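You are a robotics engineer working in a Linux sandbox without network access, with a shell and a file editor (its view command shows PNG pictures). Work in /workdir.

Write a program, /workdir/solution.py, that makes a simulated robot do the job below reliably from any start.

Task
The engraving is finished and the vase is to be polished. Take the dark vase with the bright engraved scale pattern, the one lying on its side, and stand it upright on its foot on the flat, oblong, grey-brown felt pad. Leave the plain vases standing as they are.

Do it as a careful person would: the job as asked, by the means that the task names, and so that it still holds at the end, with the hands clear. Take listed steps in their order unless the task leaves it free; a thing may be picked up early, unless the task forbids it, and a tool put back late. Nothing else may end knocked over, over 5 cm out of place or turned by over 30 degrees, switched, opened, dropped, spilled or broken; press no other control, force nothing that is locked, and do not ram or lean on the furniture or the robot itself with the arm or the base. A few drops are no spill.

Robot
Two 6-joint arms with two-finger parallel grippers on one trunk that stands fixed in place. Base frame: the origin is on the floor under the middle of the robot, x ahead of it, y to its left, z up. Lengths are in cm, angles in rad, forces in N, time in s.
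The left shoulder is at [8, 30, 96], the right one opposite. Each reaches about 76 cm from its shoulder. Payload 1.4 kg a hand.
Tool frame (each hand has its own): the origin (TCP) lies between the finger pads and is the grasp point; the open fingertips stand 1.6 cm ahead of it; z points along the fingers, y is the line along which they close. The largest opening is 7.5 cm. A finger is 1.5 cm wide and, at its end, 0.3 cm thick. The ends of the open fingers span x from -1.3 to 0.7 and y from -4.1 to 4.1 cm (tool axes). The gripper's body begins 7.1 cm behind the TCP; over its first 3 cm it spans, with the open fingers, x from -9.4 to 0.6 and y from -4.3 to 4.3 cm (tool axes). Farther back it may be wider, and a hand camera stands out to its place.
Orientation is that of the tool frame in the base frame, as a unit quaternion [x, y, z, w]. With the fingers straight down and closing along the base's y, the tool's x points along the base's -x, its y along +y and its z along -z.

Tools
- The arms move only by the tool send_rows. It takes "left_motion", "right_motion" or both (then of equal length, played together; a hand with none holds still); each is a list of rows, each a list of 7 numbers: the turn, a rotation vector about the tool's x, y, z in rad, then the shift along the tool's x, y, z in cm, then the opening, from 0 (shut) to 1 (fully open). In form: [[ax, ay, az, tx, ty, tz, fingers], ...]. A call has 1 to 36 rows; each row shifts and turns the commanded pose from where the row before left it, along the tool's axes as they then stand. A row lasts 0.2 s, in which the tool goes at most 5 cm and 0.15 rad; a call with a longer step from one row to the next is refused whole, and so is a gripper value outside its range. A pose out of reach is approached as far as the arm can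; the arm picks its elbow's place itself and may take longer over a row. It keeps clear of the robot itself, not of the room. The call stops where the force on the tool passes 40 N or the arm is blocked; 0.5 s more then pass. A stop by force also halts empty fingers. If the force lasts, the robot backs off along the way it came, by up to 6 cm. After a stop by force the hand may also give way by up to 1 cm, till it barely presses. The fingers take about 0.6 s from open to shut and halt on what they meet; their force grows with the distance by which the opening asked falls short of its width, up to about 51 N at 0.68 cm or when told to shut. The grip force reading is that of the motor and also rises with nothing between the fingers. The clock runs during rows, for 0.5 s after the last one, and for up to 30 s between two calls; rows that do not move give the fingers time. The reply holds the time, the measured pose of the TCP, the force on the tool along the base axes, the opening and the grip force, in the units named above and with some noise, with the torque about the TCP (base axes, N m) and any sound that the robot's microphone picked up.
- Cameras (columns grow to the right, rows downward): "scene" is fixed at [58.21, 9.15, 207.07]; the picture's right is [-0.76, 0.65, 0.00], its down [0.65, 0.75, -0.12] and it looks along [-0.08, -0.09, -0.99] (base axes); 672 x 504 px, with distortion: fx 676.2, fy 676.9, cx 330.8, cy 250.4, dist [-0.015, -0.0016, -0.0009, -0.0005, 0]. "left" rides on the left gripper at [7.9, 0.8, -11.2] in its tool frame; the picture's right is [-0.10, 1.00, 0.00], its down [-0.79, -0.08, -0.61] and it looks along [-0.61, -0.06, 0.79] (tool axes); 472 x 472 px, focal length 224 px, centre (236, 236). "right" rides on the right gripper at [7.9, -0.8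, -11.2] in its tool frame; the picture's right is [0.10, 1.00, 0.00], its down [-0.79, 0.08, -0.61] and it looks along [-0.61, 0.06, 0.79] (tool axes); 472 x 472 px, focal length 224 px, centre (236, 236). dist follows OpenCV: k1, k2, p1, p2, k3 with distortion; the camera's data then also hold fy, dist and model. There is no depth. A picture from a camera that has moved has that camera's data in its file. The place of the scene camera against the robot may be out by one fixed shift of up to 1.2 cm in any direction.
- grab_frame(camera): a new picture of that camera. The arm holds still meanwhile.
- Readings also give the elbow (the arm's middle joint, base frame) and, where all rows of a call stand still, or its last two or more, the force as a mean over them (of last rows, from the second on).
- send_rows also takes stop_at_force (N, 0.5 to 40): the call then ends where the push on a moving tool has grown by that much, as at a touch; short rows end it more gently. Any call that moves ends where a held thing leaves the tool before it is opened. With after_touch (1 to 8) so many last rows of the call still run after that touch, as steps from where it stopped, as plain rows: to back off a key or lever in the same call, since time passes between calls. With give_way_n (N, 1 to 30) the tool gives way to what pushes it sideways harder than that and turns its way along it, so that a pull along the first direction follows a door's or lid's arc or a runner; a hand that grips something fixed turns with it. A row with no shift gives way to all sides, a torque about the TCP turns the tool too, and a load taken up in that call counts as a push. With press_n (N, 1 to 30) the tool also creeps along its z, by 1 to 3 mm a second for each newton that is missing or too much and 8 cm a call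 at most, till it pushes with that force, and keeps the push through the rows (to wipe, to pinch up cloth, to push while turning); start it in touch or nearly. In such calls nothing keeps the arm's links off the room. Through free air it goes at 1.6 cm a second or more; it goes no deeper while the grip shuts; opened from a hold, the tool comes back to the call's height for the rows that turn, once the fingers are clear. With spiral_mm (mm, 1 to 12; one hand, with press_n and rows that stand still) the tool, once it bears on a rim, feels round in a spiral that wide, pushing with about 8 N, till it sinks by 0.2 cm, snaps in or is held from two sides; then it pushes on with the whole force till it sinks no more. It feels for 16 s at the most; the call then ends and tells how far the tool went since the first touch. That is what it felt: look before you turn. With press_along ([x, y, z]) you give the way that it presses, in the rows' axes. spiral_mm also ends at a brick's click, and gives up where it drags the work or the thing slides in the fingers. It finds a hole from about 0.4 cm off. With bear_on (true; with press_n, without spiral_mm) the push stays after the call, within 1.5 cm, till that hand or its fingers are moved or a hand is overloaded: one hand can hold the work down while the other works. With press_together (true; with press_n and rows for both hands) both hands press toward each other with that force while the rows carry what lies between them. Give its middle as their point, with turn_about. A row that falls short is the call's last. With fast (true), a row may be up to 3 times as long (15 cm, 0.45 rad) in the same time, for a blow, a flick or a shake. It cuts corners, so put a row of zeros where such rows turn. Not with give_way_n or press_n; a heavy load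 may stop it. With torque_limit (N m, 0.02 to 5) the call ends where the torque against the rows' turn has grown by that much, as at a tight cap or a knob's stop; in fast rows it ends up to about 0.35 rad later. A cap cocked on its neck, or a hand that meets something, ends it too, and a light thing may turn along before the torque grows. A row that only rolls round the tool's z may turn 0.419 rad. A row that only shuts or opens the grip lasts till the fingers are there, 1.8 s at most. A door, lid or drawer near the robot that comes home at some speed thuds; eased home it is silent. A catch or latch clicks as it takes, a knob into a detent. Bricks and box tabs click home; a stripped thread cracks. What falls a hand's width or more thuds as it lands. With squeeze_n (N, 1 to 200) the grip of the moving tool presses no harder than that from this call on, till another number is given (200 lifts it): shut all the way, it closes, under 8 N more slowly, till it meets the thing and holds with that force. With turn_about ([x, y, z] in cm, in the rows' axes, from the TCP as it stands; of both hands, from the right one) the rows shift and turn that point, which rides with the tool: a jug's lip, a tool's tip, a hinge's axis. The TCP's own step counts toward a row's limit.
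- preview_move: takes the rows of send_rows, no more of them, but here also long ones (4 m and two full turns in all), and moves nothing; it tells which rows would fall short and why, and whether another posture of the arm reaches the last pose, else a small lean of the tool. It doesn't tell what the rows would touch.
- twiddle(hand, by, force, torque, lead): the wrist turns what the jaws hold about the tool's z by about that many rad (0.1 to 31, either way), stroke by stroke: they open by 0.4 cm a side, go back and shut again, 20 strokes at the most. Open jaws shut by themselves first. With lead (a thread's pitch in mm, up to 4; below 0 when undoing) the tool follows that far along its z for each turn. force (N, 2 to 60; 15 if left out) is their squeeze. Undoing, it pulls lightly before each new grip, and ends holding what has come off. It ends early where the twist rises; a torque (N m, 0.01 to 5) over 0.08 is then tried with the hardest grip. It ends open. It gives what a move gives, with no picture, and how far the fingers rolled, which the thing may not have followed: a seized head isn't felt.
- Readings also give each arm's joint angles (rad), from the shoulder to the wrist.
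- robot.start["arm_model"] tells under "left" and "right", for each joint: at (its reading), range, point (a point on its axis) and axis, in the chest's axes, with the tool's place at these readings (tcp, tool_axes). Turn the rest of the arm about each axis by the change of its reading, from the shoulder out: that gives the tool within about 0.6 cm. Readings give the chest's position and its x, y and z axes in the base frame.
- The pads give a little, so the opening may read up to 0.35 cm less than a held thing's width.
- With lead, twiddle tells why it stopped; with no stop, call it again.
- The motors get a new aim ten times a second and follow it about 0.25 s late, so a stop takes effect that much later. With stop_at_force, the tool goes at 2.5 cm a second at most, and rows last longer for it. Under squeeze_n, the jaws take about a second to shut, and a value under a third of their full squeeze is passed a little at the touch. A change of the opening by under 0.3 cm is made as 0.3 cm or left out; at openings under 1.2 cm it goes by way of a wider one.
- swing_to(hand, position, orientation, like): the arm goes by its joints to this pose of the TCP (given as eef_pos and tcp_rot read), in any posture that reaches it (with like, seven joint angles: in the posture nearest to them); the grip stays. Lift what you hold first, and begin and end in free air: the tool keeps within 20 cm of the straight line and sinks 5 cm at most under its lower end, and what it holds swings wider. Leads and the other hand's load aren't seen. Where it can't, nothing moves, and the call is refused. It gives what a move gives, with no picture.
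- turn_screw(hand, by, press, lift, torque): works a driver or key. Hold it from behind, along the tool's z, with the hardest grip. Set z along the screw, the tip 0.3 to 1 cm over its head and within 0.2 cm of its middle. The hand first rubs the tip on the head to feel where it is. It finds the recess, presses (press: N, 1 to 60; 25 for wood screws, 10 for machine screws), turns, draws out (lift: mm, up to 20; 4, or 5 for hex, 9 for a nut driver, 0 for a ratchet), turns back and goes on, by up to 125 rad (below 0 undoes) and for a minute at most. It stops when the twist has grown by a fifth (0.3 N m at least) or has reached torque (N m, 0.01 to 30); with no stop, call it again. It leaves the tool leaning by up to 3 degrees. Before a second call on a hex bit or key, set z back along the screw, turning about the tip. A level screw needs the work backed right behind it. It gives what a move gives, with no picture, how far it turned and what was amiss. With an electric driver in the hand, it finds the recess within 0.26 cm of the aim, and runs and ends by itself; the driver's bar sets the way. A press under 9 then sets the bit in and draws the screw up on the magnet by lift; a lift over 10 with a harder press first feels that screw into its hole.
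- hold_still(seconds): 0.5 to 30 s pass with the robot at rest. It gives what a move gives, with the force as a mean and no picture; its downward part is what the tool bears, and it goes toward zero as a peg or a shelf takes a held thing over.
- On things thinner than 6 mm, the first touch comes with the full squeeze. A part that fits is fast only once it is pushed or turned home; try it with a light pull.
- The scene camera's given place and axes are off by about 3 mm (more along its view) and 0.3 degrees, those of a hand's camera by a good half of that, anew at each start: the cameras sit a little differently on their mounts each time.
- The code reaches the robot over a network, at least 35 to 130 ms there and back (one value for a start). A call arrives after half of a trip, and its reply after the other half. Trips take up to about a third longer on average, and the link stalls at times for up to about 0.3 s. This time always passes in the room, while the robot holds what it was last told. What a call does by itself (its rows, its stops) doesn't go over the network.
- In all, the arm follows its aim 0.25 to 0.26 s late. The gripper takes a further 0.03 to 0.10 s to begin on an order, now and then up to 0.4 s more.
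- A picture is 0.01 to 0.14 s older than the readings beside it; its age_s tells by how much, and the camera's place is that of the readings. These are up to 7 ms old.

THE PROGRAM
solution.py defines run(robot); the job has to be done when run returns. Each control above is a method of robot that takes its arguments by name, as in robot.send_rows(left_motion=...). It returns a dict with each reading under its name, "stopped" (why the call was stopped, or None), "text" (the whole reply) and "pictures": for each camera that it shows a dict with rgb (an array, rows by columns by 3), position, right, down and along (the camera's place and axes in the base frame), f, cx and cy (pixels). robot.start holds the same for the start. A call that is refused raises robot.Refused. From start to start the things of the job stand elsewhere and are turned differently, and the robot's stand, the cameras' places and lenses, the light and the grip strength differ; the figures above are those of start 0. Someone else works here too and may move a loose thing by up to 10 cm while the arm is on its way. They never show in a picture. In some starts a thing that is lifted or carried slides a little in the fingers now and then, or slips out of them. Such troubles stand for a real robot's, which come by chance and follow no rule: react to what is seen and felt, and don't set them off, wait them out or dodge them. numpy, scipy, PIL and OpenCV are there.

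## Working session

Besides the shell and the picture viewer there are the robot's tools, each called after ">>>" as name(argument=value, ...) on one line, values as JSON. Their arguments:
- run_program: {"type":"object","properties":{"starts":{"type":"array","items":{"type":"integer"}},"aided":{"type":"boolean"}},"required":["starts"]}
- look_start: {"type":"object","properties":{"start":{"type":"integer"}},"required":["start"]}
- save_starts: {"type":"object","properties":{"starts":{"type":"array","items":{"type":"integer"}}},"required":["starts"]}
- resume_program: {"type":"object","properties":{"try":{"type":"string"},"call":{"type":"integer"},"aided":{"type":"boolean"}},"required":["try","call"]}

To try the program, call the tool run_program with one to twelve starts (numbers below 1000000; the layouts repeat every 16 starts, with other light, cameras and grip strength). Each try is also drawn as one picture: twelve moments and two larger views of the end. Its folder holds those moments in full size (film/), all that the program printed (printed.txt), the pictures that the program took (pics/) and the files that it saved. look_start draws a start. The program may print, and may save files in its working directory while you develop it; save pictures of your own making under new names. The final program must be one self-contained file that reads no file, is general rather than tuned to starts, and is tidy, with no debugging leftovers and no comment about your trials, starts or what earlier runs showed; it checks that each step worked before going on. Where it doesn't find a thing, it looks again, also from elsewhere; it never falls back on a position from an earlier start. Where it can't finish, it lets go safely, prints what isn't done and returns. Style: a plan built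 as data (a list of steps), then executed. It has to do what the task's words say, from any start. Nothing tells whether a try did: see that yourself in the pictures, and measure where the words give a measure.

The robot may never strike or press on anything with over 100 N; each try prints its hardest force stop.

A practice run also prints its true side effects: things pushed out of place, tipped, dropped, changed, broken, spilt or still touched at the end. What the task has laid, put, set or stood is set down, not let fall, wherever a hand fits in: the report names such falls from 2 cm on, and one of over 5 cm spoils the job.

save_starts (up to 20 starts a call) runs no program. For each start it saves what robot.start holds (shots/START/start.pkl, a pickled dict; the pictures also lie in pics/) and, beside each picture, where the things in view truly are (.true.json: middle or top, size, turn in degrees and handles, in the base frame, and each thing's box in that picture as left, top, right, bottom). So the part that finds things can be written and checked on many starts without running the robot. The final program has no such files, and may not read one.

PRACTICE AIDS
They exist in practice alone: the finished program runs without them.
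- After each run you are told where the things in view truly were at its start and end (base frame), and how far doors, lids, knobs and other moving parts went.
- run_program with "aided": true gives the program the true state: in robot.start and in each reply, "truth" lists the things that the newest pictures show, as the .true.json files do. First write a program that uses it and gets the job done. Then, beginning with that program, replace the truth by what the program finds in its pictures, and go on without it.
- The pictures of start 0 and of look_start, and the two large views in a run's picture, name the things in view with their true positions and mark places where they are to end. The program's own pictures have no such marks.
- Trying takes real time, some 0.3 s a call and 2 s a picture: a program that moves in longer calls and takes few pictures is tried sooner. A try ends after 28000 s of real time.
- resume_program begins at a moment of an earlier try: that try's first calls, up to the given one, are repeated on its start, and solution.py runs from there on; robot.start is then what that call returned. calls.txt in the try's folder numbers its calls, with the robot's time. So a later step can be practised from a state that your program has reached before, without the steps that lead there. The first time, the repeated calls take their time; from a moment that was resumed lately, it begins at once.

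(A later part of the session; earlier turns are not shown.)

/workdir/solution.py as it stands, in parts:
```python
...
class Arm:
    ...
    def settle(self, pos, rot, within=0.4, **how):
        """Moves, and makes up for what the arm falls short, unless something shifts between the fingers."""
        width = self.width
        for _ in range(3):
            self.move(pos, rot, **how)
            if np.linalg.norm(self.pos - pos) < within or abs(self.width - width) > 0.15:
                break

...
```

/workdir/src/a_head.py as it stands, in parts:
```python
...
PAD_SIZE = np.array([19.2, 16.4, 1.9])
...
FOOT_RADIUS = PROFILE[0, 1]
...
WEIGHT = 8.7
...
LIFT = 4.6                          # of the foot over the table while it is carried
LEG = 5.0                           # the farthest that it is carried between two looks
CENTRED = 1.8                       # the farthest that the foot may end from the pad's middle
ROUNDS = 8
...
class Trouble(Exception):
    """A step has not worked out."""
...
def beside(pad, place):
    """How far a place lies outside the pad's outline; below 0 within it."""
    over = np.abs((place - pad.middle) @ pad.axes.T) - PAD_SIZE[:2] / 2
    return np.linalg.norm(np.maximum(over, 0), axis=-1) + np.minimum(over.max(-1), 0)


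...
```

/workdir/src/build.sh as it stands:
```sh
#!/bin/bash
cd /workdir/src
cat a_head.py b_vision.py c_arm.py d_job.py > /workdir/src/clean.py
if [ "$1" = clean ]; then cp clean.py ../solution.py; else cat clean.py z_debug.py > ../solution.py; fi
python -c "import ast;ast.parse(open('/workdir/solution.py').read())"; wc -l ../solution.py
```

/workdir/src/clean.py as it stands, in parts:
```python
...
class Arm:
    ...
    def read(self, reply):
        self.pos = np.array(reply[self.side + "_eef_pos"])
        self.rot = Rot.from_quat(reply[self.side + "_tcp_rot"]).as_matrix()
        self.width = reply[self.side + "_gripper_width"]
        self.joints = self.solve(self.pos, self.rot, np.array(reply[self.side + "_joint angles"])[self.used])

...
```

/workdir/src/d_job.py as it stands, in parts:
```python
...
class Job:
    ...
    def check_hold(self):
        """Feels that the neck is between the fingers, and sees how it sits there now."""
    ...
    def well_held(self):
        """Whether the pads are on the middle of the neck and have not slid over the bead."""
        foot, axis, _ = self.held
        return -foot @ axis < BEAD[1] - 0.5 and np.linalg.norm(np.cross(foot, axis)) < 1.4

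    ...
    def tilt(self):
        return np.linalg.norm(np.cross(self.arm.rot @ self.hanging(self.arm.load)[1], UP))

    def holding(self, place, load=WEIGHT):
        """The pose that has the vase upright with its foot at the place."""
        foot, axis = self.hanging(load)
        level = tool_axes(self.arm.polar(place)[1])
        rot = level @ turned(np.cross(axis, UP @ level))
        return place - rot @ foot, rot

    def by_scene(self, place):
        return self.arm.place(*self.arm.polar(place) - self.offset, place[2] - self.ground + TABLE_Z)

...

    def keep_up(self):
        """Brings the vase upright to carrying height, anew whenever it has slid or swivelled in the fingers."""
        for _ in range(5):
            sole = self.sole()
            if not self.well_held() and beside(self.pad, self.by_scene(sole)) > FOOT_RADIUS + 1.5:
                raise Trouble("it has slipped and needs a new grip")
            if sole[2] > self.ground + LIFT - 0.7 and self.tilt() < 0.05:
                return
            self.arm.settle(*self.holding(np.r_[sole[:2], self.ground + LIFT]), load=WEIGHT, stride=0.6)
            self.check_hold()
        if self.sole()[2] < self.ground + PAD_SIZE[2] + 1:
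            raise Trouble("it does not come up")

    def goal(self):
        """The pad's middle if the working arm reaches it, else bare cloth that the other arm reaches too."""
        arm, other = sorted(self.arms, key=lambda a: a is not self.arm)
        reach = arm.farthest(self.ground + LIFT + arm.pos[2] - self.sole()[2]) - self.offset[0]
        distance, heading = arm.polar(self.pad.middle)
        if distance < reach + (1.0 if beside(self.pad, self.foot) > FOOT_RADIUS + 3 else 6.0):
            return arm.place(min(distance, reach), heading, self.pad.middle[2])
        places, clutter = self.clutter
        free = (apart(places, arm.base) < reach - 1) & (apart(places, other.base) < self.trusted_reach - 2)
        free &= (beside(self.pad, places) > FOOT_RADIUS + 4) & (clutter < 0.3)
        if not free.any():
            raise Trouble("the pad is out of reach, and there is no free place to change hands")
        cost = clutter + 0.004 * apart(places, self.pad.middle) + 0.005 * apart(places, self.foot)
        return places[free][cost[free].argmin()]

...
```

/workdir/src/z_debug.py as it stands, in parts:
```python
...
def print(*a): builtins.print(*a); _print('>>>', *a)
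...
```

```bash
cd /workdir; ls runs | tail -30; d=$(ls -d runs/019*45*); echo $d; grep -v '^      \(pad\|mouth\|spot\)' $d/debug.txt | head -120 | cut -c1-220
```

```text
017_start1010
017_start1011
017_start1012
017_start1013
017_start1014
017_start1015
017_start1016
017_start1017
017_start1018
017_start1019
018_start1020
018_start1021
018_start1022
018_start1023
018_start5120
018_start5121
018_start5129
018_start5131
018_start77772
018_start77773
018_start77774
018_start77775
019_start1015
019_start16
019_start36
019_start37
019_start38
019_start45
019_start5129
019_start8
runs/019_start45
== survey
    t1.3 l to [ 28.2   18.52 120.  ] r 25.0 err [ 0.02 -0.09  0.35] rot [ 0.3 -0.9  0.3] strain [0 3 5 7 6 5] load 0.0 borne -0.5 w 7.51 elb 1.37/1.37
    t2.6 r to [ 28.21 -18.51 120.  ] r 25.0 err [ 0.04 -0.13  0.74] rot [ 0.2 -1.5  0.7] strain [ 8  4 18  4  2 -7] load 0.0 borne -0.7 w 7.51 elb 1.36/1.36
      pic 0 left TRUE [58.7, 18.1, 92.3] tilt 0 z 72.1 pad [65.1, -14.8, 73.1]
      pic 1 right TRUE [58.7, 18.1, 92.3] tilt 0 z 72.1 pad [65.1, -14.8, 73.1]
      fit ('1.84', array([57.19, 15.11, 71.36]), array([0.06, 0.07, 1.  ])) [1.84 0.85 0.64]
      fit ('1.68', array([60.6 , 22.04, 76.25]), array([ 0.01, -0.04,  1.  ])) [1.68 0.8  0.47]
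      pic 2 scene TRUE [58.7, 18.1, 92.3] tilt 0 z 72.1 pad [65.1, -14.8, 73.1]
== face
    t7.4 l to [ 31.    30.01 120.  ] r 25.0 err [ 0.19 -0.03  0.  ] rot [ 0.1 -0.2 -0. ] strain [ 0 -3 -1  7  2 -1] load 0.0 borne -0.3 w 7.51 elb 1.38/1.38
    t8.4 r to [ 40.67   1.56 113.64] r 46.9 err [ 0.2  -0.05 -0.41] rot [0.5 0.6 0.2] strain [ 1 -8 -1 -1 -7 -3] load 0.0 borne 0.1 w 7.51 elb 1.48/1.49
== reach
      pic 3 right TRUE [58.7, 18.1, 92.3] tilt 0 z 72.1 pad [65.1, -14.8, 73.1]
      fit ('1.83', array([58.53, 21.65, 76.12]), array([ 0.01, -0.07,  1.  ])) [1.83 1.81 0.68 0.65]
    t13.6 r to [ 47.27   8.73 113.27] r 56.6 err [-0.21  0.01 -0.09] rot [-0.2 -0.  -0.3] strain [  0  23 -29  21  -7   8] load 0.0 borne -0.6 w 7.51 elb 0.98/0.98
      pic 4 right TRUE [58.7, 18.1, 92.3] tilt 0 z 72.1 pad [65.1, -14.8, 73.1]
      fit ('1.60', array([58.95, 22.56, 75.67]), array([-0.02, -0.12,  0.99])) [1.6  1.6  0.68]
    t17.6 r to [ 50.12  11.51 108.03] r 60.6 err [0.13 0.07 0.18] rot [-0.2  0.2  0.3] strain [ -1  15   9 -16  -1   4] load 0.0 borne 0.3 w 7.51 elb 1.29/1.28
      pic 5 right TRUE [58.7, 18.1, 92.3] tilt 0 z 72.1 pad [65.1, -14.8, 73.1]
      fit ('1.47', array([58.62, 21.64, 75.26]), array([ 0.01, -0.08,  1.  ])) [1.47 1.37 0.77]
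    t20.8 r to [ 53.25  14.03 105.54] r 64.6 err [ 0.02 -0.11 -0.26] rot [ 0.2  0.  -0. ] strain [ -2  16 -13  -5   0  -3] load 0.0 borne 0.2 w 7.51 elb 1.32/1.32
      pic 6 right TRUE [58.7, 18.1, 92.3] tilt 0 z 72.1 pad [65.1, -14.8, 73.1]
      fit ('1.51', array([57.97, 20.12, 75.12]), array([ 0.01, -0.06,  1.  ])) [1.51 1.49 0.57]
    t23.4 r to [ 55.11  15.39 104.23] r 66.9 err [0.1  0.08 0.21] rot [ 0.1 -0.5  0.3] strain [-3 13 -8 -3 -8 -9] load 0.0 borne 0.1 w 7.51 elb 1.31/1.31
      pic 7 right TRUE [58.7, 18.1, 92.3] tilt 0 z 72.1 pad [65.1, -14.8, 73.1]
      fit ('1.70', array([58.11, 20.06, 75.09]), array([-0.  , -0.07,  1.  ])) [1.7  1.68 0.52]
    t26.3 r to [ 58.09  18.07 103.62] r 70.9 err [-0.07 -0.04  0.23] rot [-0.2 -0.1 -0.1] strain [ -3  19 -11 -12  -3  -7] load 0.0 borne 0.4 w 7.51 elb 1.15/1.15
      pic 8 right TRUE [58.7, 18.1, 92.3] tilt 0 z 72.1 pad [65.1, -14.8, 73.1]
      fit ('1.55', array([58.3 , 19.89, 74.96]), array([-0.01, -0.07,  1.  ])) [1.55 1.52 0.82]
== grip
    fingers 0.00 5.27 [ 58.09  18.08 103.99]
      pic 9 right TRUE [58.7, 18.1, 92.3] tilt 0 z 72.1 pad [65.1, -14.8, 73.1]
      fit ('1.57', array([58.37, 20.12, 75.  ]), array([-0.02, -0.08,  1.  ])) [1.57 0.77 0.51]
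      held h 29.06 neck [ 0.02 -0.08 -0.41] axis [-0.15 -3.45]
      pic 10 scene TRUE [58.7, 18.1, 92.3] tilt 0 z 72.1 pad [65.1, -14.8, 73.1]
== lift
    t33.5 r to [ 58.09  18.08 103.99] r 70.9 err [ 0.02 -0.03  0.64] rot [ 0.1 -0.8 -0.2] strain [-3 18 -5  1 -6  1] load 7.7 borne 7.6 w 5.27 elb 1.14/1.14
      !! send_rows stopped in row 9 (right hand): the held thing left the tool; the commanded pose is now the measured one ['stopped in row 9 (right hand): the held thing left the tool; the commanded pose is now the meas
>>> Could not lift the vase: the right arm was stopped (stopped in row 9 (right hand): the held thing left the tool; the commanded pose is now the measured one).
== let_go
    fingers 0.07 0.61 [ 57.96  17.82 114.27]
    fingers 1.00 7.51 [ 57.98  17.81 114.58]
== withdraw
    t44.1 r to [ 52.18  12.52 114.04] r 62.8 err [ 0.06  0.08 -0.54] rot [-0.1  0.1  0. ] strain [ -3 -19  -2  35  -2   2] load 0.0 borne -1.1 w 7.51 elb 1.50/1.50
    t49.3 r to [ 43.41   4.47 114.  ] r 50.9 err [-0.43 -0.35 -0.37] rot [ 0.1  0.1 -0.1] strain [  1   9 -53  53   0  -4] load 0.0 borne -1.4 w 7.51 elb 1.32/1.32
== survey
    t50.4 l to [ 28.2   18.52 120.  ] r 25.0 err [-0.04  0.07 -0.01] rot [ 0.1 -0.1 -0.2] strain [ 5  3 -3  1  5  0] load 0.0 borne -0.0 w 7.51 elb 1.38/1.38
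    t51.5 r to [ 28.21 -18.51 120.  ] r 25.0 err [-0.09 -0.06  0.59] rot [ 0.  -1.2 -0.2] strain [ 0  6 13  2  0  4] load 0.0 borne -0.4 w 7.51 elb 1.37/1.37
      pic 11 left TRUE [62.0, 20.8, 92.7] tilt 6 z 71.8 pad [65.1, -14.8, 73.1]
      pic 12 right TRUE [62.0, 20.8, 92.7] tilt 6 z 71.8 pad [65.1, -14.8, 73.1]
      fit None [0.95]
      fit ('1.62', array([62.64, 23.28, 77.55]), array([0.08, 0.  , 1.  ])) [1.62 0.45]
      pic 13 scene TRUE [62.0, 20.8, 92.7] tilt 6 z 71.8 pad [65.1, -14.8, 73.1]
== face
    t55.1 r to [ 31.   -29.99 120.  ] r 25.0 err [0.03 0.1  0.06] rot [-0.4 -0.2 -0.8] strain [-3  0  1  2  4 12] load 0.0 borne -0.1 w 7.51 elb 1.38/1.38
    t56.2 l to [ 39.42  24.88 113.64] r 33.8 err [ 0.15 -0.16  0.11] rot [-0.1  0.3 -0.2] strain [ -6 -12  16 -10  -6  -6] load 0.0 borne 0.2 w 7.51 elb 1.85/1.85
== reach
      pic 14 left TRUE [62.0, 20.8, 92.7] tilt 6 z 71.8 pad [65.1, -14.8, 73.1]
      fit ('1.81', array([60.59, 16.39, 73.38]), array([0.11, 0.15, 0.98])) [1.81 1.81 0.64 0.54]
    t61.5 l to [ 48.2   23.25 110.09] r 42.7 err [-0.06  0.13 -0.48] rot [-0.1  0.6  0.2] strain [ -2  10  -9 -10  -3   7] load 0.0 borne 0.6 w 7.51 elb 1.82/1.82
      pic 15 left TRUE [62.0, 20.8, 92.7] tilt 6 z 71.8 pad [65.1, -14.8, 73.1]
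      fit ('1.72', array([60.49, 16.76, 73.66]), array([0.11, 0.15, 0.98])) [1.72 1.71 0.58 0.58]
    t65.8 l to [ 52.47  22.83 105.71] r 47.0 err [ 0.04  0.06 -0.17] rot [-0.2  0.1 -0.3] strain [ 0  9  6 -9  3  2] load 0.0 borne 0.2 w 7.51 elb 2.04/2.04
      pic 16 left TRUE [62.0, 20.8, 92.7] tilt 6 z 71.8 pad [65.1, -14.8, 73.1]
      fit ('1.78', array([60.43, 16.68, 73.78]), array([0.12, 0.16, 0.98])) [1.78 1.77 0.6 ]
    t68.6 l to [ 56.12  22.34 103.6 ] r 50.7 err [-0.04 -0.09 -0.3 ] rot [ 0.   0.4 -0.1] strain [  1   8   5 -10  -2   1] load 0.0 borne 0.3 w 7.51 elb 2.08/2.08
      pic 17 left TRUE [62.0, 20.8, 92.7] tilt 6 z 71.8 pad [65.1, -14.8, 73.1]
      fit ('1.73', array([60.35, 16.89, 73.86]), array([0.11, 0.15, 0.98])) [1.73 1.73 0.56]
    t71.5 l to [ 59.05  21.91 102.52] r 53.7 err [-0.   -0.03 -0.18] rot [-0.   0.3  0.1] strain [  0   9  -7 -13   3  -2] load 0.0 borne 0.5 w 7.51 elb 2.07/2.06
      pic 18 left TRUE [62.0, 20.8, 92.7] tilt 6 z 71.8 pad [65.1, -14.8, 73.1]
      fit ('1.51', array([59.97, 17.58, 73.8 ]), array([0.11, 0.14, 0.98])) [1.51 1.51 0.58]
    t74.8 l to [ 63.01  21.56 101.96] r 57.6 err [-0.02  0.09 -0.05] rot [-0.2 -0.  -0.1] strain [ -2  12 -10 -11   1  -5] load 0.0 borne 0.4 w 7.51 elb 1.99/1.98
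      pic 19 left TRUE [62.0, 20.8, 92.7] tilt 6 z 71.8 pad [65.1, -14.8, 73.1]
      fit ('1.54', array([60.5 , 17.71, 73.81]), array([0.09, 0.14, 0.99])) [1.54 0.64 0.56]
== grip
    fingers 0.00 4.93 [ 63.    21.65 101.92]
      pic 20 left TRUE [62.0, 20.7, 92.7] tilt 6 z 71.8 pad [65.1, -14.8, 73.1]
      fit ('1.41', array([60.37, 17.77, 73.84]), array([0.09, 0.13, 0.99])) [1.41 1.41 0.44]
      held h 28.47 neck [-0.   -0.09 -0.01] axis [-0.42  4.07]
      pic 21 scene TRUE [62.0, 20.7, 92.7] tilt 6 z 71.8 pad [65.1, -14.8, 73.1]
== lift
    t81.5 l to [ 63.    21.65 101.92] r 57.6 err [ 0.08 -0.06  0.38] rot [ 0.3 -0.6  0.1] strain [-2 13 -4 -3  6 -1] load 7.7 borne 7.8 w 4.90 elb 1.98/1.98
    t84.0 l to [ 62.86  21.65 106.52] r 57.5 err [0.1  0.08 0.03] rot [-0.1 -0.4 -0.1] strain [  0 -15  -8  20   4   2] load 8.7 borne 8.2 w 4.90 elb 1.92/1.92
      pic 22 left TRUE [62.6, 20.8, 96.7] tilt 4 z 76.1 pad [65.1, -14.8, 73.1]
      fit ('1.42', array([62.75, 17.45, 78.42]), array([0.  , 0.15, 0.99])) [1.42 1.42 0.32]
      held h 28.46 neck [-0.   -0.06 -0.08] axis [-0.33  0.62]
    t87.4 l to [ 64.81  21.34 106.51] r 59.4 err [-0.09 -0.09  0.48] rot [ 0.4 -0.5  0. ] strain [ 3 16 -8 24  2 -4] load 8.7 borne 7.8 w 4.90 elb 1.78/1.78
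    t88.6 l to [ 64.81  21.34 106.51] r 59.4 err [-0.06 -0.    0.31] rot [ 0.1 -0.4  0.2] strain [ 0 21 -9 27  4 -1] load 8.7 borne 7.7 w 4.90 elb 1.78/1.78
      pic 23 left TRUE [63.8, 20.6, 97.1] tilt 5 z 76.3 pad [65.1, -14.8, 73.1]
      fit ('1.37', array([62.64, 17.59, 78.73]), array([0.07, 0.13, 0.99])) [1.37 1.36 0.26]
      held h 28.41 neck [-0.   -0.06 -0.03] axis [-0.41  1.23]
== carry
      dest [ 64.   -15.28  74.  ] offset [0.34 0.01] foot [62.56 21.15 72.1 ]
    t91.5 l to [ 64.61  16.69 106.47] r 60.1 err [-0.    0.02  0.01] rot [-0.3 -0.2 -0.1] strain [  2  21 -12  13  -3   1] load 8.7 borne 8.2 w 4.90 elb 1.76/1.76
      pic 24 left TRUE [63.8, 16.1, 96.7] tilt 5 z 75.9 pad [65.1, -14.8, 73.1]
      fit ('1.33', array([62.67, 12.35, 78.46]), array([0.07, 0.16, 0.99])) [1.33 1.29 0.26]
      held h 28.42 neck [ 0.    0.05 -0.01] axis [0.77 0.49]
      pic 25 scene TRUE [63.8, 16.1, 96.7] tilt 5 z 76.0 pad [65.1, -14.8, 73.1]
      dest [ 64.   -15.28  74.  ] offset [ 0.72 -0.  ] foot [64.28 16.46 76.69]
    t94.9 l to [ 64.77  11.15 106.5 ] r 61.7 err [ 0.18 -0.11  0.42] rot [ 0.3 -1.  -0.1] strain [ 3 17 -6 31 -2 -6] load 8.7 borne 7.5 w 4.90 elb 1.65/1.65
      pic 26 left TRUE [64.1, 10.7, 97.0] tilt 4 z 76.4 pad [65.1, -14.8, 73.1]
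      fit ('1.27', array([62.88,  7.08, 78.93]), array([0.07, 0.14, 0.99])) [1.27 1.22 0.22]
      held h 28.35 neck [-0.   -0.04  0.02] axis [1.28 0.29]
      pic 27 scene TRUE [64.1, 10.7, 97.1] tilt 4 z 76.4 pad [65.1, -14.8, 73.1]
      dest [ 63.9  -15.21  74.  ] offset [1.03 0.  ] foot [64.46 10.81 77.22]
    t98.4 l to [ 65.25   5.91 106.41] r 64.0 err [-0.11  0.06  0.17] rot [-0.2 -0.1 -0. ] strain [  2  24 -12  30  -2  -6] load 8.7 borne 7.6 w 4.90 elb 1.53/1.53
      pic 28 left TRUE [64.2, 5.8, 96.7] tilt 5 z 76.0 pad [65.1, -14.8, 73.1]
      fit ('1.47', array([62.22,  3.22, 78.38]), array([0.1 , 0.1 , 0.99])) [1.47 1.45 0.24]
      held h 28.49 neck [-0.    0.04 -0.11] axis [0.44 0.73]
      pic 29 scene TRUE [64.2, 5.8, 96.7] tilt 5 z 76.0 pad [65.1, -14.8, 73.1]
      dest [ 64.   -15.28  74.  ] offset [-0.24  0.02] foot [64.87  5.45 76.73]
    t101.7 l to [ 64.91   1.99 106.55] r 65.2 err [ 0.   -0.08 -0.09] rot [ 0.2  0.2 -0.2] strain [  3  21 -10  26  -1  -1] load 8.7 borne 7.7 w 4.90 elb 1.45/1.45
      pic 30 left TRUE [63.9, 1.6, 96.5] tilt 5 z 75.8 pad [65.1, -14.8, 73.1]
      fit ('1.33', array([61.6 , -1.27, 78.75]), array([0.12, 0.11, 0.99])) [1.33 1.31 0.26]
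      held h 28.09 neck [ 0.   -0.11  0.18] axis [0.58 1.39]
      pic 31 scene TRUE [63.9, 1.6, 96.5] tilt 5 z 75.8 pad [65.1, -14.8, 73.1]
      dest [ 64.   -15.28  74.  ] offset [-0.06  0.  ] foot [64.53  1.52 77.01]
    t104.9 l to [ 64.23  -2.64 106.15] r 66.8 err [0.12 0.01 0.1 ] rot [-0.1 -0.2 -0. ] strain [ 4 18 -3 15  2 -4] load 8.7 borne 8.0 w 4.90 elb 1.37/1.37
      pic 32 left TRUE [63.5, -3.0, 96.2] tilt 4 z 75.6 pad [65.1, -14.8, 73.1]
      fit ('1.37', array([61.52, -5.67, 78.03]), array([0.1 , 0.11, 0.99])) [1.37 1.37 0.26]
```

View /workdir/start0/pics/000_scene.png

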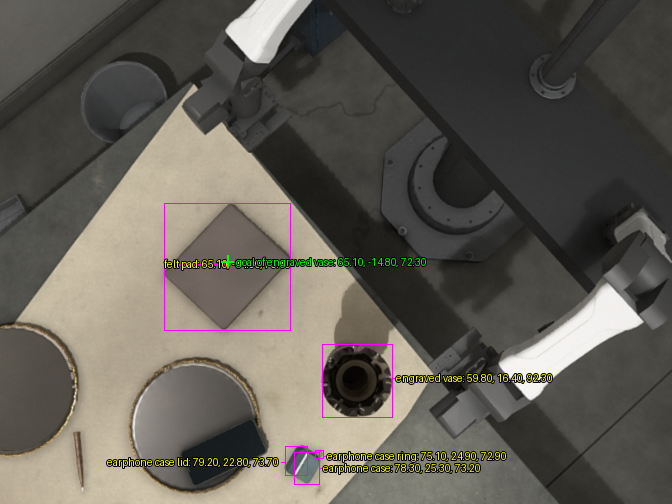

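```bash
cd /workdir; cat > dev/slips.py <<'E'
import glob,re,os
n=0;ev=0
for f in sorted(glob.glob('runs/*/debug.txt')):
    if int(f.split('/')[1][:3])<9: continue
    n+=1
    step=None;prev=None;out=[]
    L=open(f).read().split('\n')
    for i,l in enumerate(L):
        if l.startswith('== '):
            step=l[3:]
            if step=='grip': prev=None
        m=re.match(r'\s+held h ([\d.]+)',l)
        if m:
            h=float(m.group(1))
            if prev is not None and h-prev>1.0:
                tr=[x for x in L[max(0,i-4):i] if 'TRUE' in x]
                out.append('%s %.1f->%.1f %s'%(step,prev,h,re.sub(r'.*TRUE|pad.*','',tr[-1]) if tr else ''))
            prev=h
        if 'left the tool' in l and '!!' in l: out.append(step+' LEFT TOOL')
    if out: ev+=1;print(f.split('/')[1],out)
print(n,ev)
E
python dev/slips.py
```

```text
013_start16 ['lift 28.1->34.5  [60.3, 16.1, 92.5] tilt 3 z 71.9 ']
013_start38 ['lift 28.5->33.2  [59.6, 5.0, 92.7] tilt 7 z 71.8 ']
013_start7 ['lift 28.4->34.8  [68.9, 8.3, 92.5] tilt 3 z 71.9 ']
014_start12 ['lift 28.6->33.8  [55.6, 20.4, 92.9] tilt 5 z 72.4 ']
014_start16 ['lift 28.5->31.1  [60.0, 16.3, 93.0] tilt 3 z 72.4 ', 'lift 31.1->35.3  [58.5, 15.8, 92.7] tilt 5 z 72.0 ']
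014_start8 ['lift 28.2->34.5  [63.4, 10.4, 92.8] tilt 3 z 72.2 ']
015_start17 ['lift 28.6->35.2  [67.2, 4.3, 92.5] tilt 3 z 72.0 ']
016_start37 ['lift 28.5->34.2  [60.0, 1.6, 92.6] tilt 4 z 72.0 ', 'lift 28.7->30.9  [60.1, 1.4, 93.6] tilt 2 z 73.2 ']
016_start45 ['lift 29.2->35.8  [59.5, 19.0, 92.6] tilt 4 z 71.9 ']
019_start37 ['lift 28.6->31.3  [61.4, 1.8, 93.1] tilt 2 z 72.6 ']
019_start45 ['lift LEFT TOOL']
019_start5129 ['lift 28.9->35.8  [78.1, 13.7, 92.3] tilt 1 z 72.1 ']
48 12
```

```bash
cd /workdir/src && python - <<'E'
s=open('d_job.py').read()
old=s[s.index("    def keep_up(self):"):s.index("    def goal(self):")]
new='''    def keep_up(self):
        """Brings the vase upright to carrying height by short rises, anew whenever it has slid or swivelled."""
        for _ in range(7):
            sole = self.sole()
            if not self.well_held() and beside(self.pad, self.by_scene(sole)) > FOOT_RADIUS + 1.5:
                raise Trouble("it has slipped and needs a new grip")
            if sole[2] > self.ground + LIFT - 0.7 and self.tilt() < 0.05:
                return
            height = min(sole[2] + RISE, self.ground + LIFT)
            self.arm.settle(*self.holding(np.r_[sole[:2], height]), load=WEIGHT, stride=0.6)
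            self.check_hold()
        if self.sole()[2] < self.ground + PAD_SIZE[2] + 1:
            raise Trouble("it does not come up")

'''
s=s.replace(old,new); open('d_job.py','w').write(s)
h=open('a_head.py').read()
h=h.replace("LEG = 5.0 ","RISE = 1.6                          # the most that it is raised between two looks\nLEG = 5.0 ")
h=h.replace("CENTRED = 1.8 ","CENTRED = 2.0 ")
open('a_head.py','w').write(h)
E
grep -n -A5 '^LIFT' a_head.py; ./build.sh; tail -5 ../solution.py
```

```text
47:LIFT = 4.6                          # of the foot over the table while it is carried
48-RISE = 1.6                          # the most that it is raised between two looks
49-LEG = 5.0                           # the farthest that it is carried between two looks
50-CENTRED = 2.0                       # the farthest that the foot may end from the pad's middle
51-ROUNDS = 8
52-
924 ../solution.py
    try: _run(_Proxy(robot))
    except Exception: print(traceback.format_exc())
    finally:
        _print('cpu %.1f t %.1f' % (time.process_time(), _ST['t']))
        pickle.dump((robot.start, _LOG), open('log.pkl', 'wb'))
```

>>> run_program(starts=[45,37,17,12,8,7,5129,16,38], aided=true)

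```text
start 45: the program ran to its end; ended at 96 s after 65 calls; force stops 0; side effects: none; picture: runs/020_start45/film.png
truly, at the start (base frame, cm): engraved vase middle [58.7, 18.1, 92.3], turned 93.0 degrees; felt pad middle [65.1, -14.8, 73.1]; earphone case middle [78.3, 25.3, 73.2], turned -162.0 degrees; earphone case lid middle [79.2, 22.8, 73.7], turned to 28.0 degrees (shut 0.0, open 100.0)
truly, at the end (base frame, cm): engraved vase middle [65.4, -14.5, 94.2], turned 65.0 degrees; felt pad middle [65.1, -14.8, 73.1]
truly, parts that move: earphone case lid turns from 0 (shut) to 100 (open) degrees: 28 at the start, 28 to 28 on the way, 28 at the end
The engraved vase stands upright on the felt pad.

start 37: the program ran to its end; ended at 146 s after 95 calls; force stops 0; side effects: none; picture: runs/020_start37/film.png
truly, at the start (base frame, cm): engraved vase middle [61.5, 2.1, 92.3], turned -68.0 degrees; felt pad middle [65.1, -19.8, 73.1]; earphone case middle [78.3, 20.3, 73.2], turned -162.0 degrees; earphone case lid middle [79.2, 17.8, 73.7], turned to 28.0 degrees (shut 0.0, open 100.0)
truly, at the end (base frame, cm): engraved vase middle [66.2, -19.6, 94.2], turned -92.0 degrees; felt pad middle [65.0, -19.8, 73.1]
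truly, parts that move: earphone case lid turns from 0 (shut) to 100 (open) degrees: 28 at the start, 28 to 28 on the way, 28 at the end
Could not lift the vase: it has slipped and needs a new grip.
The engraved vase stands upright on the felt pad.

start 17: the program ran to its end; ended at 233 s after 151 calls; force stops 0; side effects: none; picture: runs/020_start17/film.png
truly, at the start (base frame, cm): engraved vase middle [68.8, 21.3, 92.3], turned -85.0 degrees; felt pad middle [65.1, -19.8, 73.1]; earphone case middle [78.3, 20.4, 73.2], turned -162.0 degrees; earphone case lid middle [79.2, 17.8, 73.7], turned to 28.0 degrees (shut 0.0, open 100.0)
truly, at the end (base frame, cm): engraved vase middle [66.3, -20.0, 94.2], turned -121.0 degrees; felt pad middle [65.1, -19.8, 73.1]
truly, parts that move: earphone case lid turns from 0 (shut) to 100 (open) degrees: 28 at the start, 28 to 28 on the way, 28 at the end
Could not lift the vase: it has slipped and needs a new grip.
The engraved vase stands upright on the felt pad.

start 12: the program ran to its end; ended at 113 s after 75 calls; force stops 0; side effects: none; picture: runs/020_start12/film.png
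truly, at the start (base frame, cm): engraved vase middle [57.2, 19.9, 92.3], turned 79.0 degrees; felt pad middle [65.1, -9.8, 73.1]; earphone case ring middle [75.1, 29.9, 72.9], turned to -0.0 degrees (shut 0.0, open 75.0); earphone case middle [78.3, 30.3, 73.2], turned -162.0 degrees; earphone case lid middle [79.2, 27.8, 73.7], turned to 28.0 degrees (shut 0.0, open 100.0)
truly, at the end (base frame, cm): engraved vase middle [64.9, -9.4, 94.2], turned 57.0 degrees; felt pad middle [65.0, -9.8, 73.1]
truly, parts that move: earphone case ring turns from 0 (shut) to 75 (open) degrees: -0 at the start, -0 to -0 on the way, -0 at the end; earphone case lid turns from 0 (shut) to 100 (open) degrees: 28 at the start, 28 to 28 on the way, 28 at the end
The engraved vase stands upright on the felt pad.

start 8: the program ran to its end; ended at 105 s after 72 calls; force stops 0; side effects: none; picture: runs/020_start8/film.png
truly, at the start (base frame, cm): engraved vase middle [63.8, 10.3, 92.3], turned 47.0 degrees; felt pad middle [70.1, -14.8, 73.1]; earphone case ring middle [80.1, 24.9, 72.9], turned to -0.0 degrees (shut 0.0, open 75.0)
truly, at the end (base frame, cm): engraved vase middle [69.9, -15.0, 94.2], turned 20.0 degrees; felt pad middle [70.1, -14.8, 73.1]
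truly, parts that move: earphone case ring turns from 0 (shut) to 75 (open) degrees: -0 at the start, -0 to -0 on the way, -0 at the end; earphone case lid turns from 0 (shut) to 100 (open) degrees: 28 at the start, 28 to 28 on the way, 28 at the end
The engraved vase stands upright on the felt pad.

start 7: the program ran to its end; ended at 90 s after 60 calls; force stops 0; side effects: none; picture: runs/020_start7/film.png
truly, at the start (base frame, cm): engraved vase middle [69.0, 8.7, 92.3], turned 126.0 degrees; felt pad middle [65.1, -14.8, 73.1]; earphone case middle [78.3, 25.3, 73.2], turned -162.0 degrees; earphone case lid middle [79.2, 22.8, 73.7], turned to 28.0 degrees (shut 0.0, open 100.0)
truly, at the end (base frame, cm): engraved vase middle [65.2, -14.5, 94.2], turned 108.0 degrees; felt pad middle [65.0, -14.8, 73.1]
truly, parts that move: earphone case lid turns from 0 (shut) to 100 (open) degrees: 28 at the start, 28 to 28 on the way, 28 at the end
The engraved vase stands upright on the felt pad.

start 5129: the program ran to its end; ended at 167 s after 105 calls; force stops 0; side effects: none; picture: runs/020_start5129/film.png
truly, at the start (base frame, cm): engraved vase middle [75.9, 14.3, 92.3], turned -91.0 degrees; felt pad middle [70.1, -9.8, 73.1]
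truly, at the end (base frame, cm): engraved vase middle [69.7, -8.7, 94.2], turned -108.0 degrees; felt pad middle [70.1, -9.8, 73.1]
truly, parts that move: earphone case lid turns from 0 (shut) to 100 (open) degrees: 28 at the start, 28 to 28 on the way, 28 at the end; earphone case lid turns from 0 (shut) to 100 (open) degrees: 28 at the start, 28 to 28 on the way, 28 at the end; earphone case lid turns from 0 (shut) to 100 (open) degrees: -0 at the start, -0 to -0 on the way, -0 at the end
Could not lift the vase: it has slipped and needs a new grip.
The engraved vase stands upright on the felt pad.

start 16: the program ran to its end; ended at 106 s after 67 calls; force stops 0; side effects: none; picture: runs/020_start16/film.png
truly, at the start (base frame, cm): engraved vase middle [59.8, 16.4, 92.3], turned -58.0 degrees; felt pad middle [65.1, -14.8, 73.1]; earphone case middle [78.3, 25.3, 73.2], turned -162.0 degrees; earphone case lid middle [79.2, 22.8, 73.7], turned to 28.0 degrees (shut 0.0, open 100.0)
truly, at the end (base frame, cm): engraved vase middle [65.9, -14.5, 94.2], turned -84.0 degrees; felt pad middle [65.1, -14.8, 73.1]
truly, parts that move: earphone case lid turns from 0 (shut) to 100 (open) degrees: 28 at the start, 28 to 28 on the way, 28 at the end
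The engraved vase stands upright on the felt pad.

start 38: the program ran to its end; ended at 171 s after 99 calls; force stops 0; side effects: none; picture: runs/020_start38/film.png
truly, at the start (base frame, cm): engraved vase middle [61.4, 5.6, 92.3], turned -105.0 degrees; felt pad middle [65.1, -14.8, 73.1]; earphone case middle [78.3, 25.3, 73.2], turned -162.0 degrees; earphone case lid middle [79.2, 22.8, 73.7], turned to 28.0 degrees (shut 0.0, open 100.0)
truly, at the end (base frame, cm): engraved vase middle [65.3, -14.1, 94.2], turned -131.0 degrees; felt pad middle [65.1, -14.8, 73.1]
truly, parts that move: earphone case lid turns from 0 (shut) to 100 (open) degrees: 28 at the start, 28 to 28 on the way, 28 at the end
Could not carry the vase: it has slipped and needs a new grip.
The engraved vase stands upright on the felt pad.
```

```bash
cd /workdir; python dev/slips.py | grep 020; for s in 37 17 5129 38; do echo "#### $s"; awk '/== lift/{p=1} /== withdraw/{p=0} p' runs/020_start$s/debug.txt | grep -v '^      \(pad\|mouth\|spot\|fit\|dest\)' | cut -c1-170 | awk '/>>>/{c=12} {a[NR]=$0} c>0&&c==12{for(i=NR-10;i<NR;i++)print a[i]} c>0{print;c--}'; done
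```

```text
020_start17 ['lift 28.8->34.0  [66.3, 3.7, 92.5] tilt 3 z 72.0 ']
020_start37 ['lift 28.7->30.9  [61.5, 2.0, 92.8] tilt 1 z 72.4 ', 'lift 30.9->35.6  [61.0, 2.2, 92.4] tilt 2 z 72.0 ']
020_start38 ['carry 28.6->34.7  [59.5, 0.3, 93.6] tilt 7 z 72.8 ', 'lift 28.4->31.4  [58.7, -0.4, 92.9] tilt 3 z 72.4 ']
020_start5129 ['lift 28.8->35.1  [77.3, 13.8, 92.5] tilt 3 z 72.0 ']
#### 37
== lift
    t32.3 r to [ 61.59   2.12 101.48] r 64.2 err [ 0.06 -0.04  0.42] rot [ 0.2 -0.7  0.1] strain [-3 14 -5  0 -7  1] load 7.7 borne 7.7 w 4.96 elb 1.65/1.65
    t33.9 r to [ 61.44   2.04 103.5 ] r 64.0 err [ 0.1   0.02 -0.59] rot [-0.1  0.3 -0.1] strain [ -2 -22  -9  18  -4  -2] load 8.7 borne 8.4 w 4.96 elb 1.64/1.64
    t35.8 r to [ 61.44   2.04 103.5 ] r 64.0 err [-0.03  0.07  1.18] rot [ 0.2 -1.5  0.4] strain [  1 -10  -4  27  -3  -4] load 8.7 borne 7.9 w 5.54 elb 1.63/1.63
      pic 11 right TRUE [61.5, 2.0, 92.8] tilt 1 z 72.4 pad [65.1, -19.8, 73.1]
      held h 30.95 neck [0.01 0.1  0.11] axis [1.18 3.85]
    t39.1 r to [ 60.44   1.29 106.3 ] r 62.8 err [ 0.1  0.1 -0.5] rot [-0.   1.1  0.2] strain [ -3 -19  17 -13  -3   1] load 8.7 borne 9.1 w 5.54 elb 1.69/1.69
    t40.8 r to [ 60.44   1.29 106.3 ] r 62.8 err [-0.29 -0.38  2.62] rot [ 0.1 -3.5 -0.2] strain [-1 16 11 18  2 -1] load 8.7 borne 7.8 w 4.52 elb 1.70/1.70
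      pic 12 right TRUE [61.0, 2.2, 92.4] tilt 2 z 72.0 pad [65.1, -19.8, 73.1]
      held h 35.61 neck [0.49 0.14 2.12] axis [-1.33 12.97]
>>> Could not lift the vase: it has slipped and needs a new grip.
== set_down
    t44.2 r to [ 58.28   0.65 107.87] r 60.6 err [0.01 0.12 0.93] rot [-0.  -1.6 -0.1] strain [ 1 -6 20 15 -6 -2] load 8.7 borne 7.9 w 4.52 elb 1.83/1.83
    t45.8 r to [ 58.28   0.65 107.87] r 60.6 err [ 0.06 -0.13  0.85] rot [ 0.  -1.8 -0. ] strain [ 0  4 23 42 -4  4] load 8.7 borne 6.9 w 4.52 elb 1.84/1.83
    t48.6 r to [ 58.27   0.64 108.85] r 60.6 err [ 0.06  0.14 -0.38] rot [-0.   0.3  0. ] strain [  1 -21  -7  13   3   4] load 0.0 borne -0.2 w 4.52 elb 1.81/1.81
== let_go
    fingers 0.67 5.02 [ 58.35   0.76 108.38]
    fingers 1.00 7.51 [ 58.36   0.75 108.38]
== lift
    t92.3 r to [ 60.15   2.16 101.63] r 63.0 err [ 0.08 -0.03  0.42] rot [ 0.2 -0.8  0. ] strain [ 0 13 -7  1 -5 -1] load 7.7 borne 7.6 w 4.90 elb 1.71/1.71
    t93.8 r to [ 60.07   2.06 103.65] r 62.9 err [ 0.05 -0.11 -0.75] rot [-0.   0.6 -0.2] strain [  0 -20 -15  14  -2  -1] load 8.7 borne 8.5 w 4.90 elb 1.71/1.71
    t95.2 r to [ 60.07   2.06 103.65] r 62.9 err [0.02 0.04 0.25] rot [-0.  -0.4  0.1] strain [  3 -19 -12  17   4   3] load 8.7 borne 8.4 w 4.90 elb 1.70/1.70
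#### 17
    fingers 1.00 7.51 [ 66.6    3.42 101.6 ]
== lift
    t118.6 r to [ 66.41   3.77 102.27] r 69.2 err [ 0.11 -0.07  0.52] rot [-0.1 -0.6 -0.1] strain [ 4 15 -1  4  1  2] load 7.7 borne 7.4 w 4.82 elb 1.31/1.31
    t120.2 r to [ 66.3    3.54 104.39] r 69.0 err [ 0.09  0.08 -0.85] rot [0.1 0.6 0.1] strain [  3 -23  -9  14   1   3] load 8.7 borne 8.5 w 4.82 elb 1.31/1.31
    t121.6 r to [ 66.3    3.54 104.39] r 69.0 err [ 0.07 -0.1   0.25] rot [ 0.  -0.4 -0.1] strain [ -1 -22  -7  19  -2  -2] load 8.7 borne 8.3 w 4.82 elb 1.31/1.31
      pic 33 right TRUE [66.3, 3.7, 94.0] tilt 0 z 73.7 pad [65.1, -19.8, 73.1]
      held h 28.83 neck [-0.    0.06 -0.04] axis [0.24 0.57]
    t125.3 r to [ 66.44   3.42 106.24] r 69.1 err [ 0.04 -0.12  2.08] rot [ 0.1 -2.2  0.3] strain [-1 -6 11 23  4 -1] load 8.7 borne 7.8 w 4.37 elb 1.25/1.25
      pic 34 right TRUE [66.3, 3.7, 92.5] tilt 3 z 72.0 pad [65.1, -19.8, 73.1]
      held h 34.00 neck [0.06 0.12 0.71] axis [0.35 5.01]
>>> Could not lift the vase: it has slipped and needs a new grip.
== set_down
    t128.5 r to [ 65.88   3.03 107.31] r 68.4 err [0.07 0.09 0.88] rot [-0.1 -1.2 -0. ] strain [  1 -11  25  10  -3  -4] load 8.7 borne 8.1 w 4.37 elb 1.32/1.32
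    t130.1 r to [ 65.88   3.03 107.21] r 68.4 err [ 0.06 -0.1   0.87] rot [ 0.1 -2.  -0. ] strain [ 0  2 22 45  3 -3] load 8.7 borne 6.8 w 4.37 elb 1.34/1.34
    t132.9 r to [ 65.87   3.03 108.14] r 68.4 err [ 0.04  0.22 -0.47] rot [-0.2  0.1 -0. ] strain [  1 -22  -9  20   6   0] load 0.0 borne -0.4 w 4.37 elb 1.30/1.30
== let_go
    fingers 0.65 4.88 [ 65.89   3.29 107.56]
    fingers 1.00 7.49 [ 65.91   3.25 107.56]
== lift
    t176.0 r to [ 66.12   3.78 101.88] r 69.0 err [0.03 0.   0.54] rot [ 0.1 -0.7 -0.1] strain [ 0 14 -6 -1 -6  2] load 7.7 borne 7.7 w 4.93 elb 1.33/1.33
    t177.6 r to [ 66.01   3.64 104.02] r 68.8 err [ 0.08 -0.09 -0.78] rot [ 0.1  0.3 -0.1] strain [ -1 -20 -18  25  -5   6] load 8.7 borne 8.2 w 4.93 elb 1.33/1.33
    t179.0 r to [ 66.01   3.64 104.02] r 68.8 err [ 0.    0.08 -0.06] rot [-0.2  0.3 -0. ] strain [  3 -21 -13  17   3   6] load 8.7 borne 8.5 w 4.93 elb 1.31/1.32
#### 5129





== lift
    t35.4 l to [ 75.55  14.58 103.42] r 71.2 err [ 0.03 -0.03  0.65] rot [ 0.1 -0.8 -0.2] strain [-1 16 -3 -2 -3 -5] load 7.7 borne 7.7 w 5.26 elb 1.12/1.12
    t37.6 l to [ 75.43  14.5  105.67] r 71.1 err [ 0.17 -0.14  4.93] rot [ 0.5 -7.9  0.3] strain [  1   6  30 100   3   1] load 8.7 borne 4.8 w 4.54 elb 1.06/1.06
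      pic 11 left TRUE [77.3, 13.8, 92.5] tilt 3 z 72.0 pad [70.1, -9.8, 73.1]
      held h 35.08 neck [ 0.3  -0.11  1.61] axis [-0.33 10.42]
>>> Could not lift the vase: it has slipped and needs a new grip.
== set_down
    t41.5 l to [ 74.2   14.68 109.56] r 69.9 err [-0.26 -0.08  0.9 ] rot [-0.1 -0.1  0.2] strain [ 0  6 32 60  0  3] load 8.7 borne 6.1 w 4.54 elb 1.24/1.24
    t43.1 l to [ 74.2   14.68 109.46] r 69.9 err [-0.24  0.16  0.83] rot [-0.  -0.5  0.2] strain [-2 29 27 36 -4  8] load 8.7 borne 6.8 w 4.54 elb 1.25/1.24
    t45.9 l to [ 74.18  14.69 110.34] r 69.9 err [-0.01 -0.22 -0.55] rot [0.4 0.8 0.4] strain [  1   8 -11   3   2  12] load 0.0 borne -0.0 w 4.54 elb 1.21/1.21
== let_go
    fingers 0.67 5.03 [ 74.18  14.5  109.81]
    fingers 1.00 7.5 [ 74.18  14.5  109.81]
== lift
    t93.5 l to [ 76.07  13.97 103.2 ] r 71.9 err [-0.01 -0.02  0.61] rot [-0.1 -0.7 -0.2] strain [ 0 16 -4  2 -3 -1] load 7.7 borne 7.5 w 5.06 elb 1.06/1.06
    t95.1 l to [ 75.82  13.92 105.41] r 71.7 err [ 0.23 -0.08 -0.98] rot [-0.2  0.6 -0.1] strain [  2 -28  -1  12   1  -6] load 8.7 borne 8.5 w 5.06 elb 1.04/1.04
    t96.5 l to [ 75.82  13.92 105.41] r 71.7 err [0.01 0.13 0.87] rot [-0.1 -0.9  0.1] strain [ -2 -20  15  13  -6  -4] load 8.7 borne 8.2 w 5.05 elb 1.04/1.04
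#### 38
      pic 12 right TRUE [61.2, 5.7, 96.0] tilt 6 z 75.2 pad [65.1, -14.8, 73.1]
      held h 28.64 neck [0.01 0.22 0.04] axis [0.33 5.93]
    t46.0 r to [ 60.21   5.18 106.04] r 64.6 err [ 0.38  0.04 -0.57] rot [0.3 0.8 0.1] strain [  3 -26  22  -4   1  -5] load 8.7 borne 8.8 w 4.84 elb 1.58/1.58
    t47.4 r to [ 60.21   5.18 106.04] r 64.6 err [-0.11 -0.06  0.2 ] rot [ 0.  -0.4  0.1] strain [  3 -21  14  -1  -5  -8] load 8.7 borne 8.7 w 4.84 elb 1.61/1.61
      pic 13 right TRUE [59.7, 4.8, 96.5] tilt 1 z 76.2 pad [65.1, -14.8, 73.1]
      held h 28.55 neck [0.01 0.23 0.11] axis [-0.05  5.89]
== carry
    t51.2 r to [ 61.14   1.53 105.95] r 63.5 err [-0.26 -0.26  3.13] rot [-0.  -4.3 -0.3] strain [-2 14 15 31 -5 -4] load 8.7 borne 7.3 w 4.65 elb 1.67/1.67
      pic 14 right TRUE [59.5, 0.3, 93.6] tilt 7 z 72.8 pad [65.1, -14.8, 73.1]
      held h 34.69 neck [0.23 0.14 0.66] axis [ 0.01 18.53]
>>> Could not carry the vase: it has slipped and needs a new grip.
== set_down
    t55.7 r to [ 58.71  -0.07 108.13] r 60.6 err [ 0.09 -0.12 -0.09] rot [0.1 0.2 0.2] strain [  0 -10  16   6   4  -1] load 8.7 borne 8.3 w 4.65 elb 1.85/1.85
    t57.3 r to [ 58.71  -0.07 107.04] r 60.6 err [-0.02  0.04  0.64] rot [-0.  -0.9  0.2] strain [ 2 17 21 -5  3 -8] load 8.7 borne 8.5 w 4.56 elb 1.86/1.86
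    t59.0 r to [ 58.71  -0.07 106.69] r 60.6 err [-0.03 -0.17  0.88] rot [ 0.3 -1.6  0.2] strain [  0  22  21  12  -5 -11] load 8.7 borne 7.8 w 4.56 elb 1.87/1.87
    t61.8 r to [ 58.69  -0.08 107.62] r 60.6 err [ 0.02  0.01 -0.32] rot [0.1 0.4 0.2] strain [  3 -15 -10   9  -6  -7] load 0.0 borne -0.1 w 4.56 elb 1.85/1.85
== let_go
    fingers 0.67 5.08 [ 58.78  -0.24 107.28]
    fingers 1.00 7.47 [ 58.78  -0.16 107.27]
== lift
    t111.5 r to [ 59.49   0.36 101.25] r 61.5 err [0.03 0.03 0.42] rot [ 0.1 -0.7  0.1] strain [ 1 13 -6 -1 -3 -5] load 7.7 borne 7.7 w 4.90 elb 1.80/1.80
    t113.7 r to [ 59.32   0.32 103.27] r 61.3 err [ 0.22 -0.01  1.92] rot [-0.  -2.5 -0.1] strain [-1  3 10 24 -3 -4] load 8.7 borne 7.7 w 5.52 elb 1.77/1.77
```

```bash
cd /workdir/src && ./build.sh clean && cd .. && grep -n -i 'debug\|pickle\|truth\|open(\|_print\|trial\|start [0-9]' solution.py; awk 'length>120' solution.py | wc -l; python -m pyflakes solution.py 2>&1 | head; md5sum solution.py; cp solution.py dev/solution_v2.py; ls runs | grep -c 300
```

```text
853 ../solution.py
0
python3.13: No module named pyflakes
335d5284a9b0cdfeebc5f177b1e45391  solution.py
0
```

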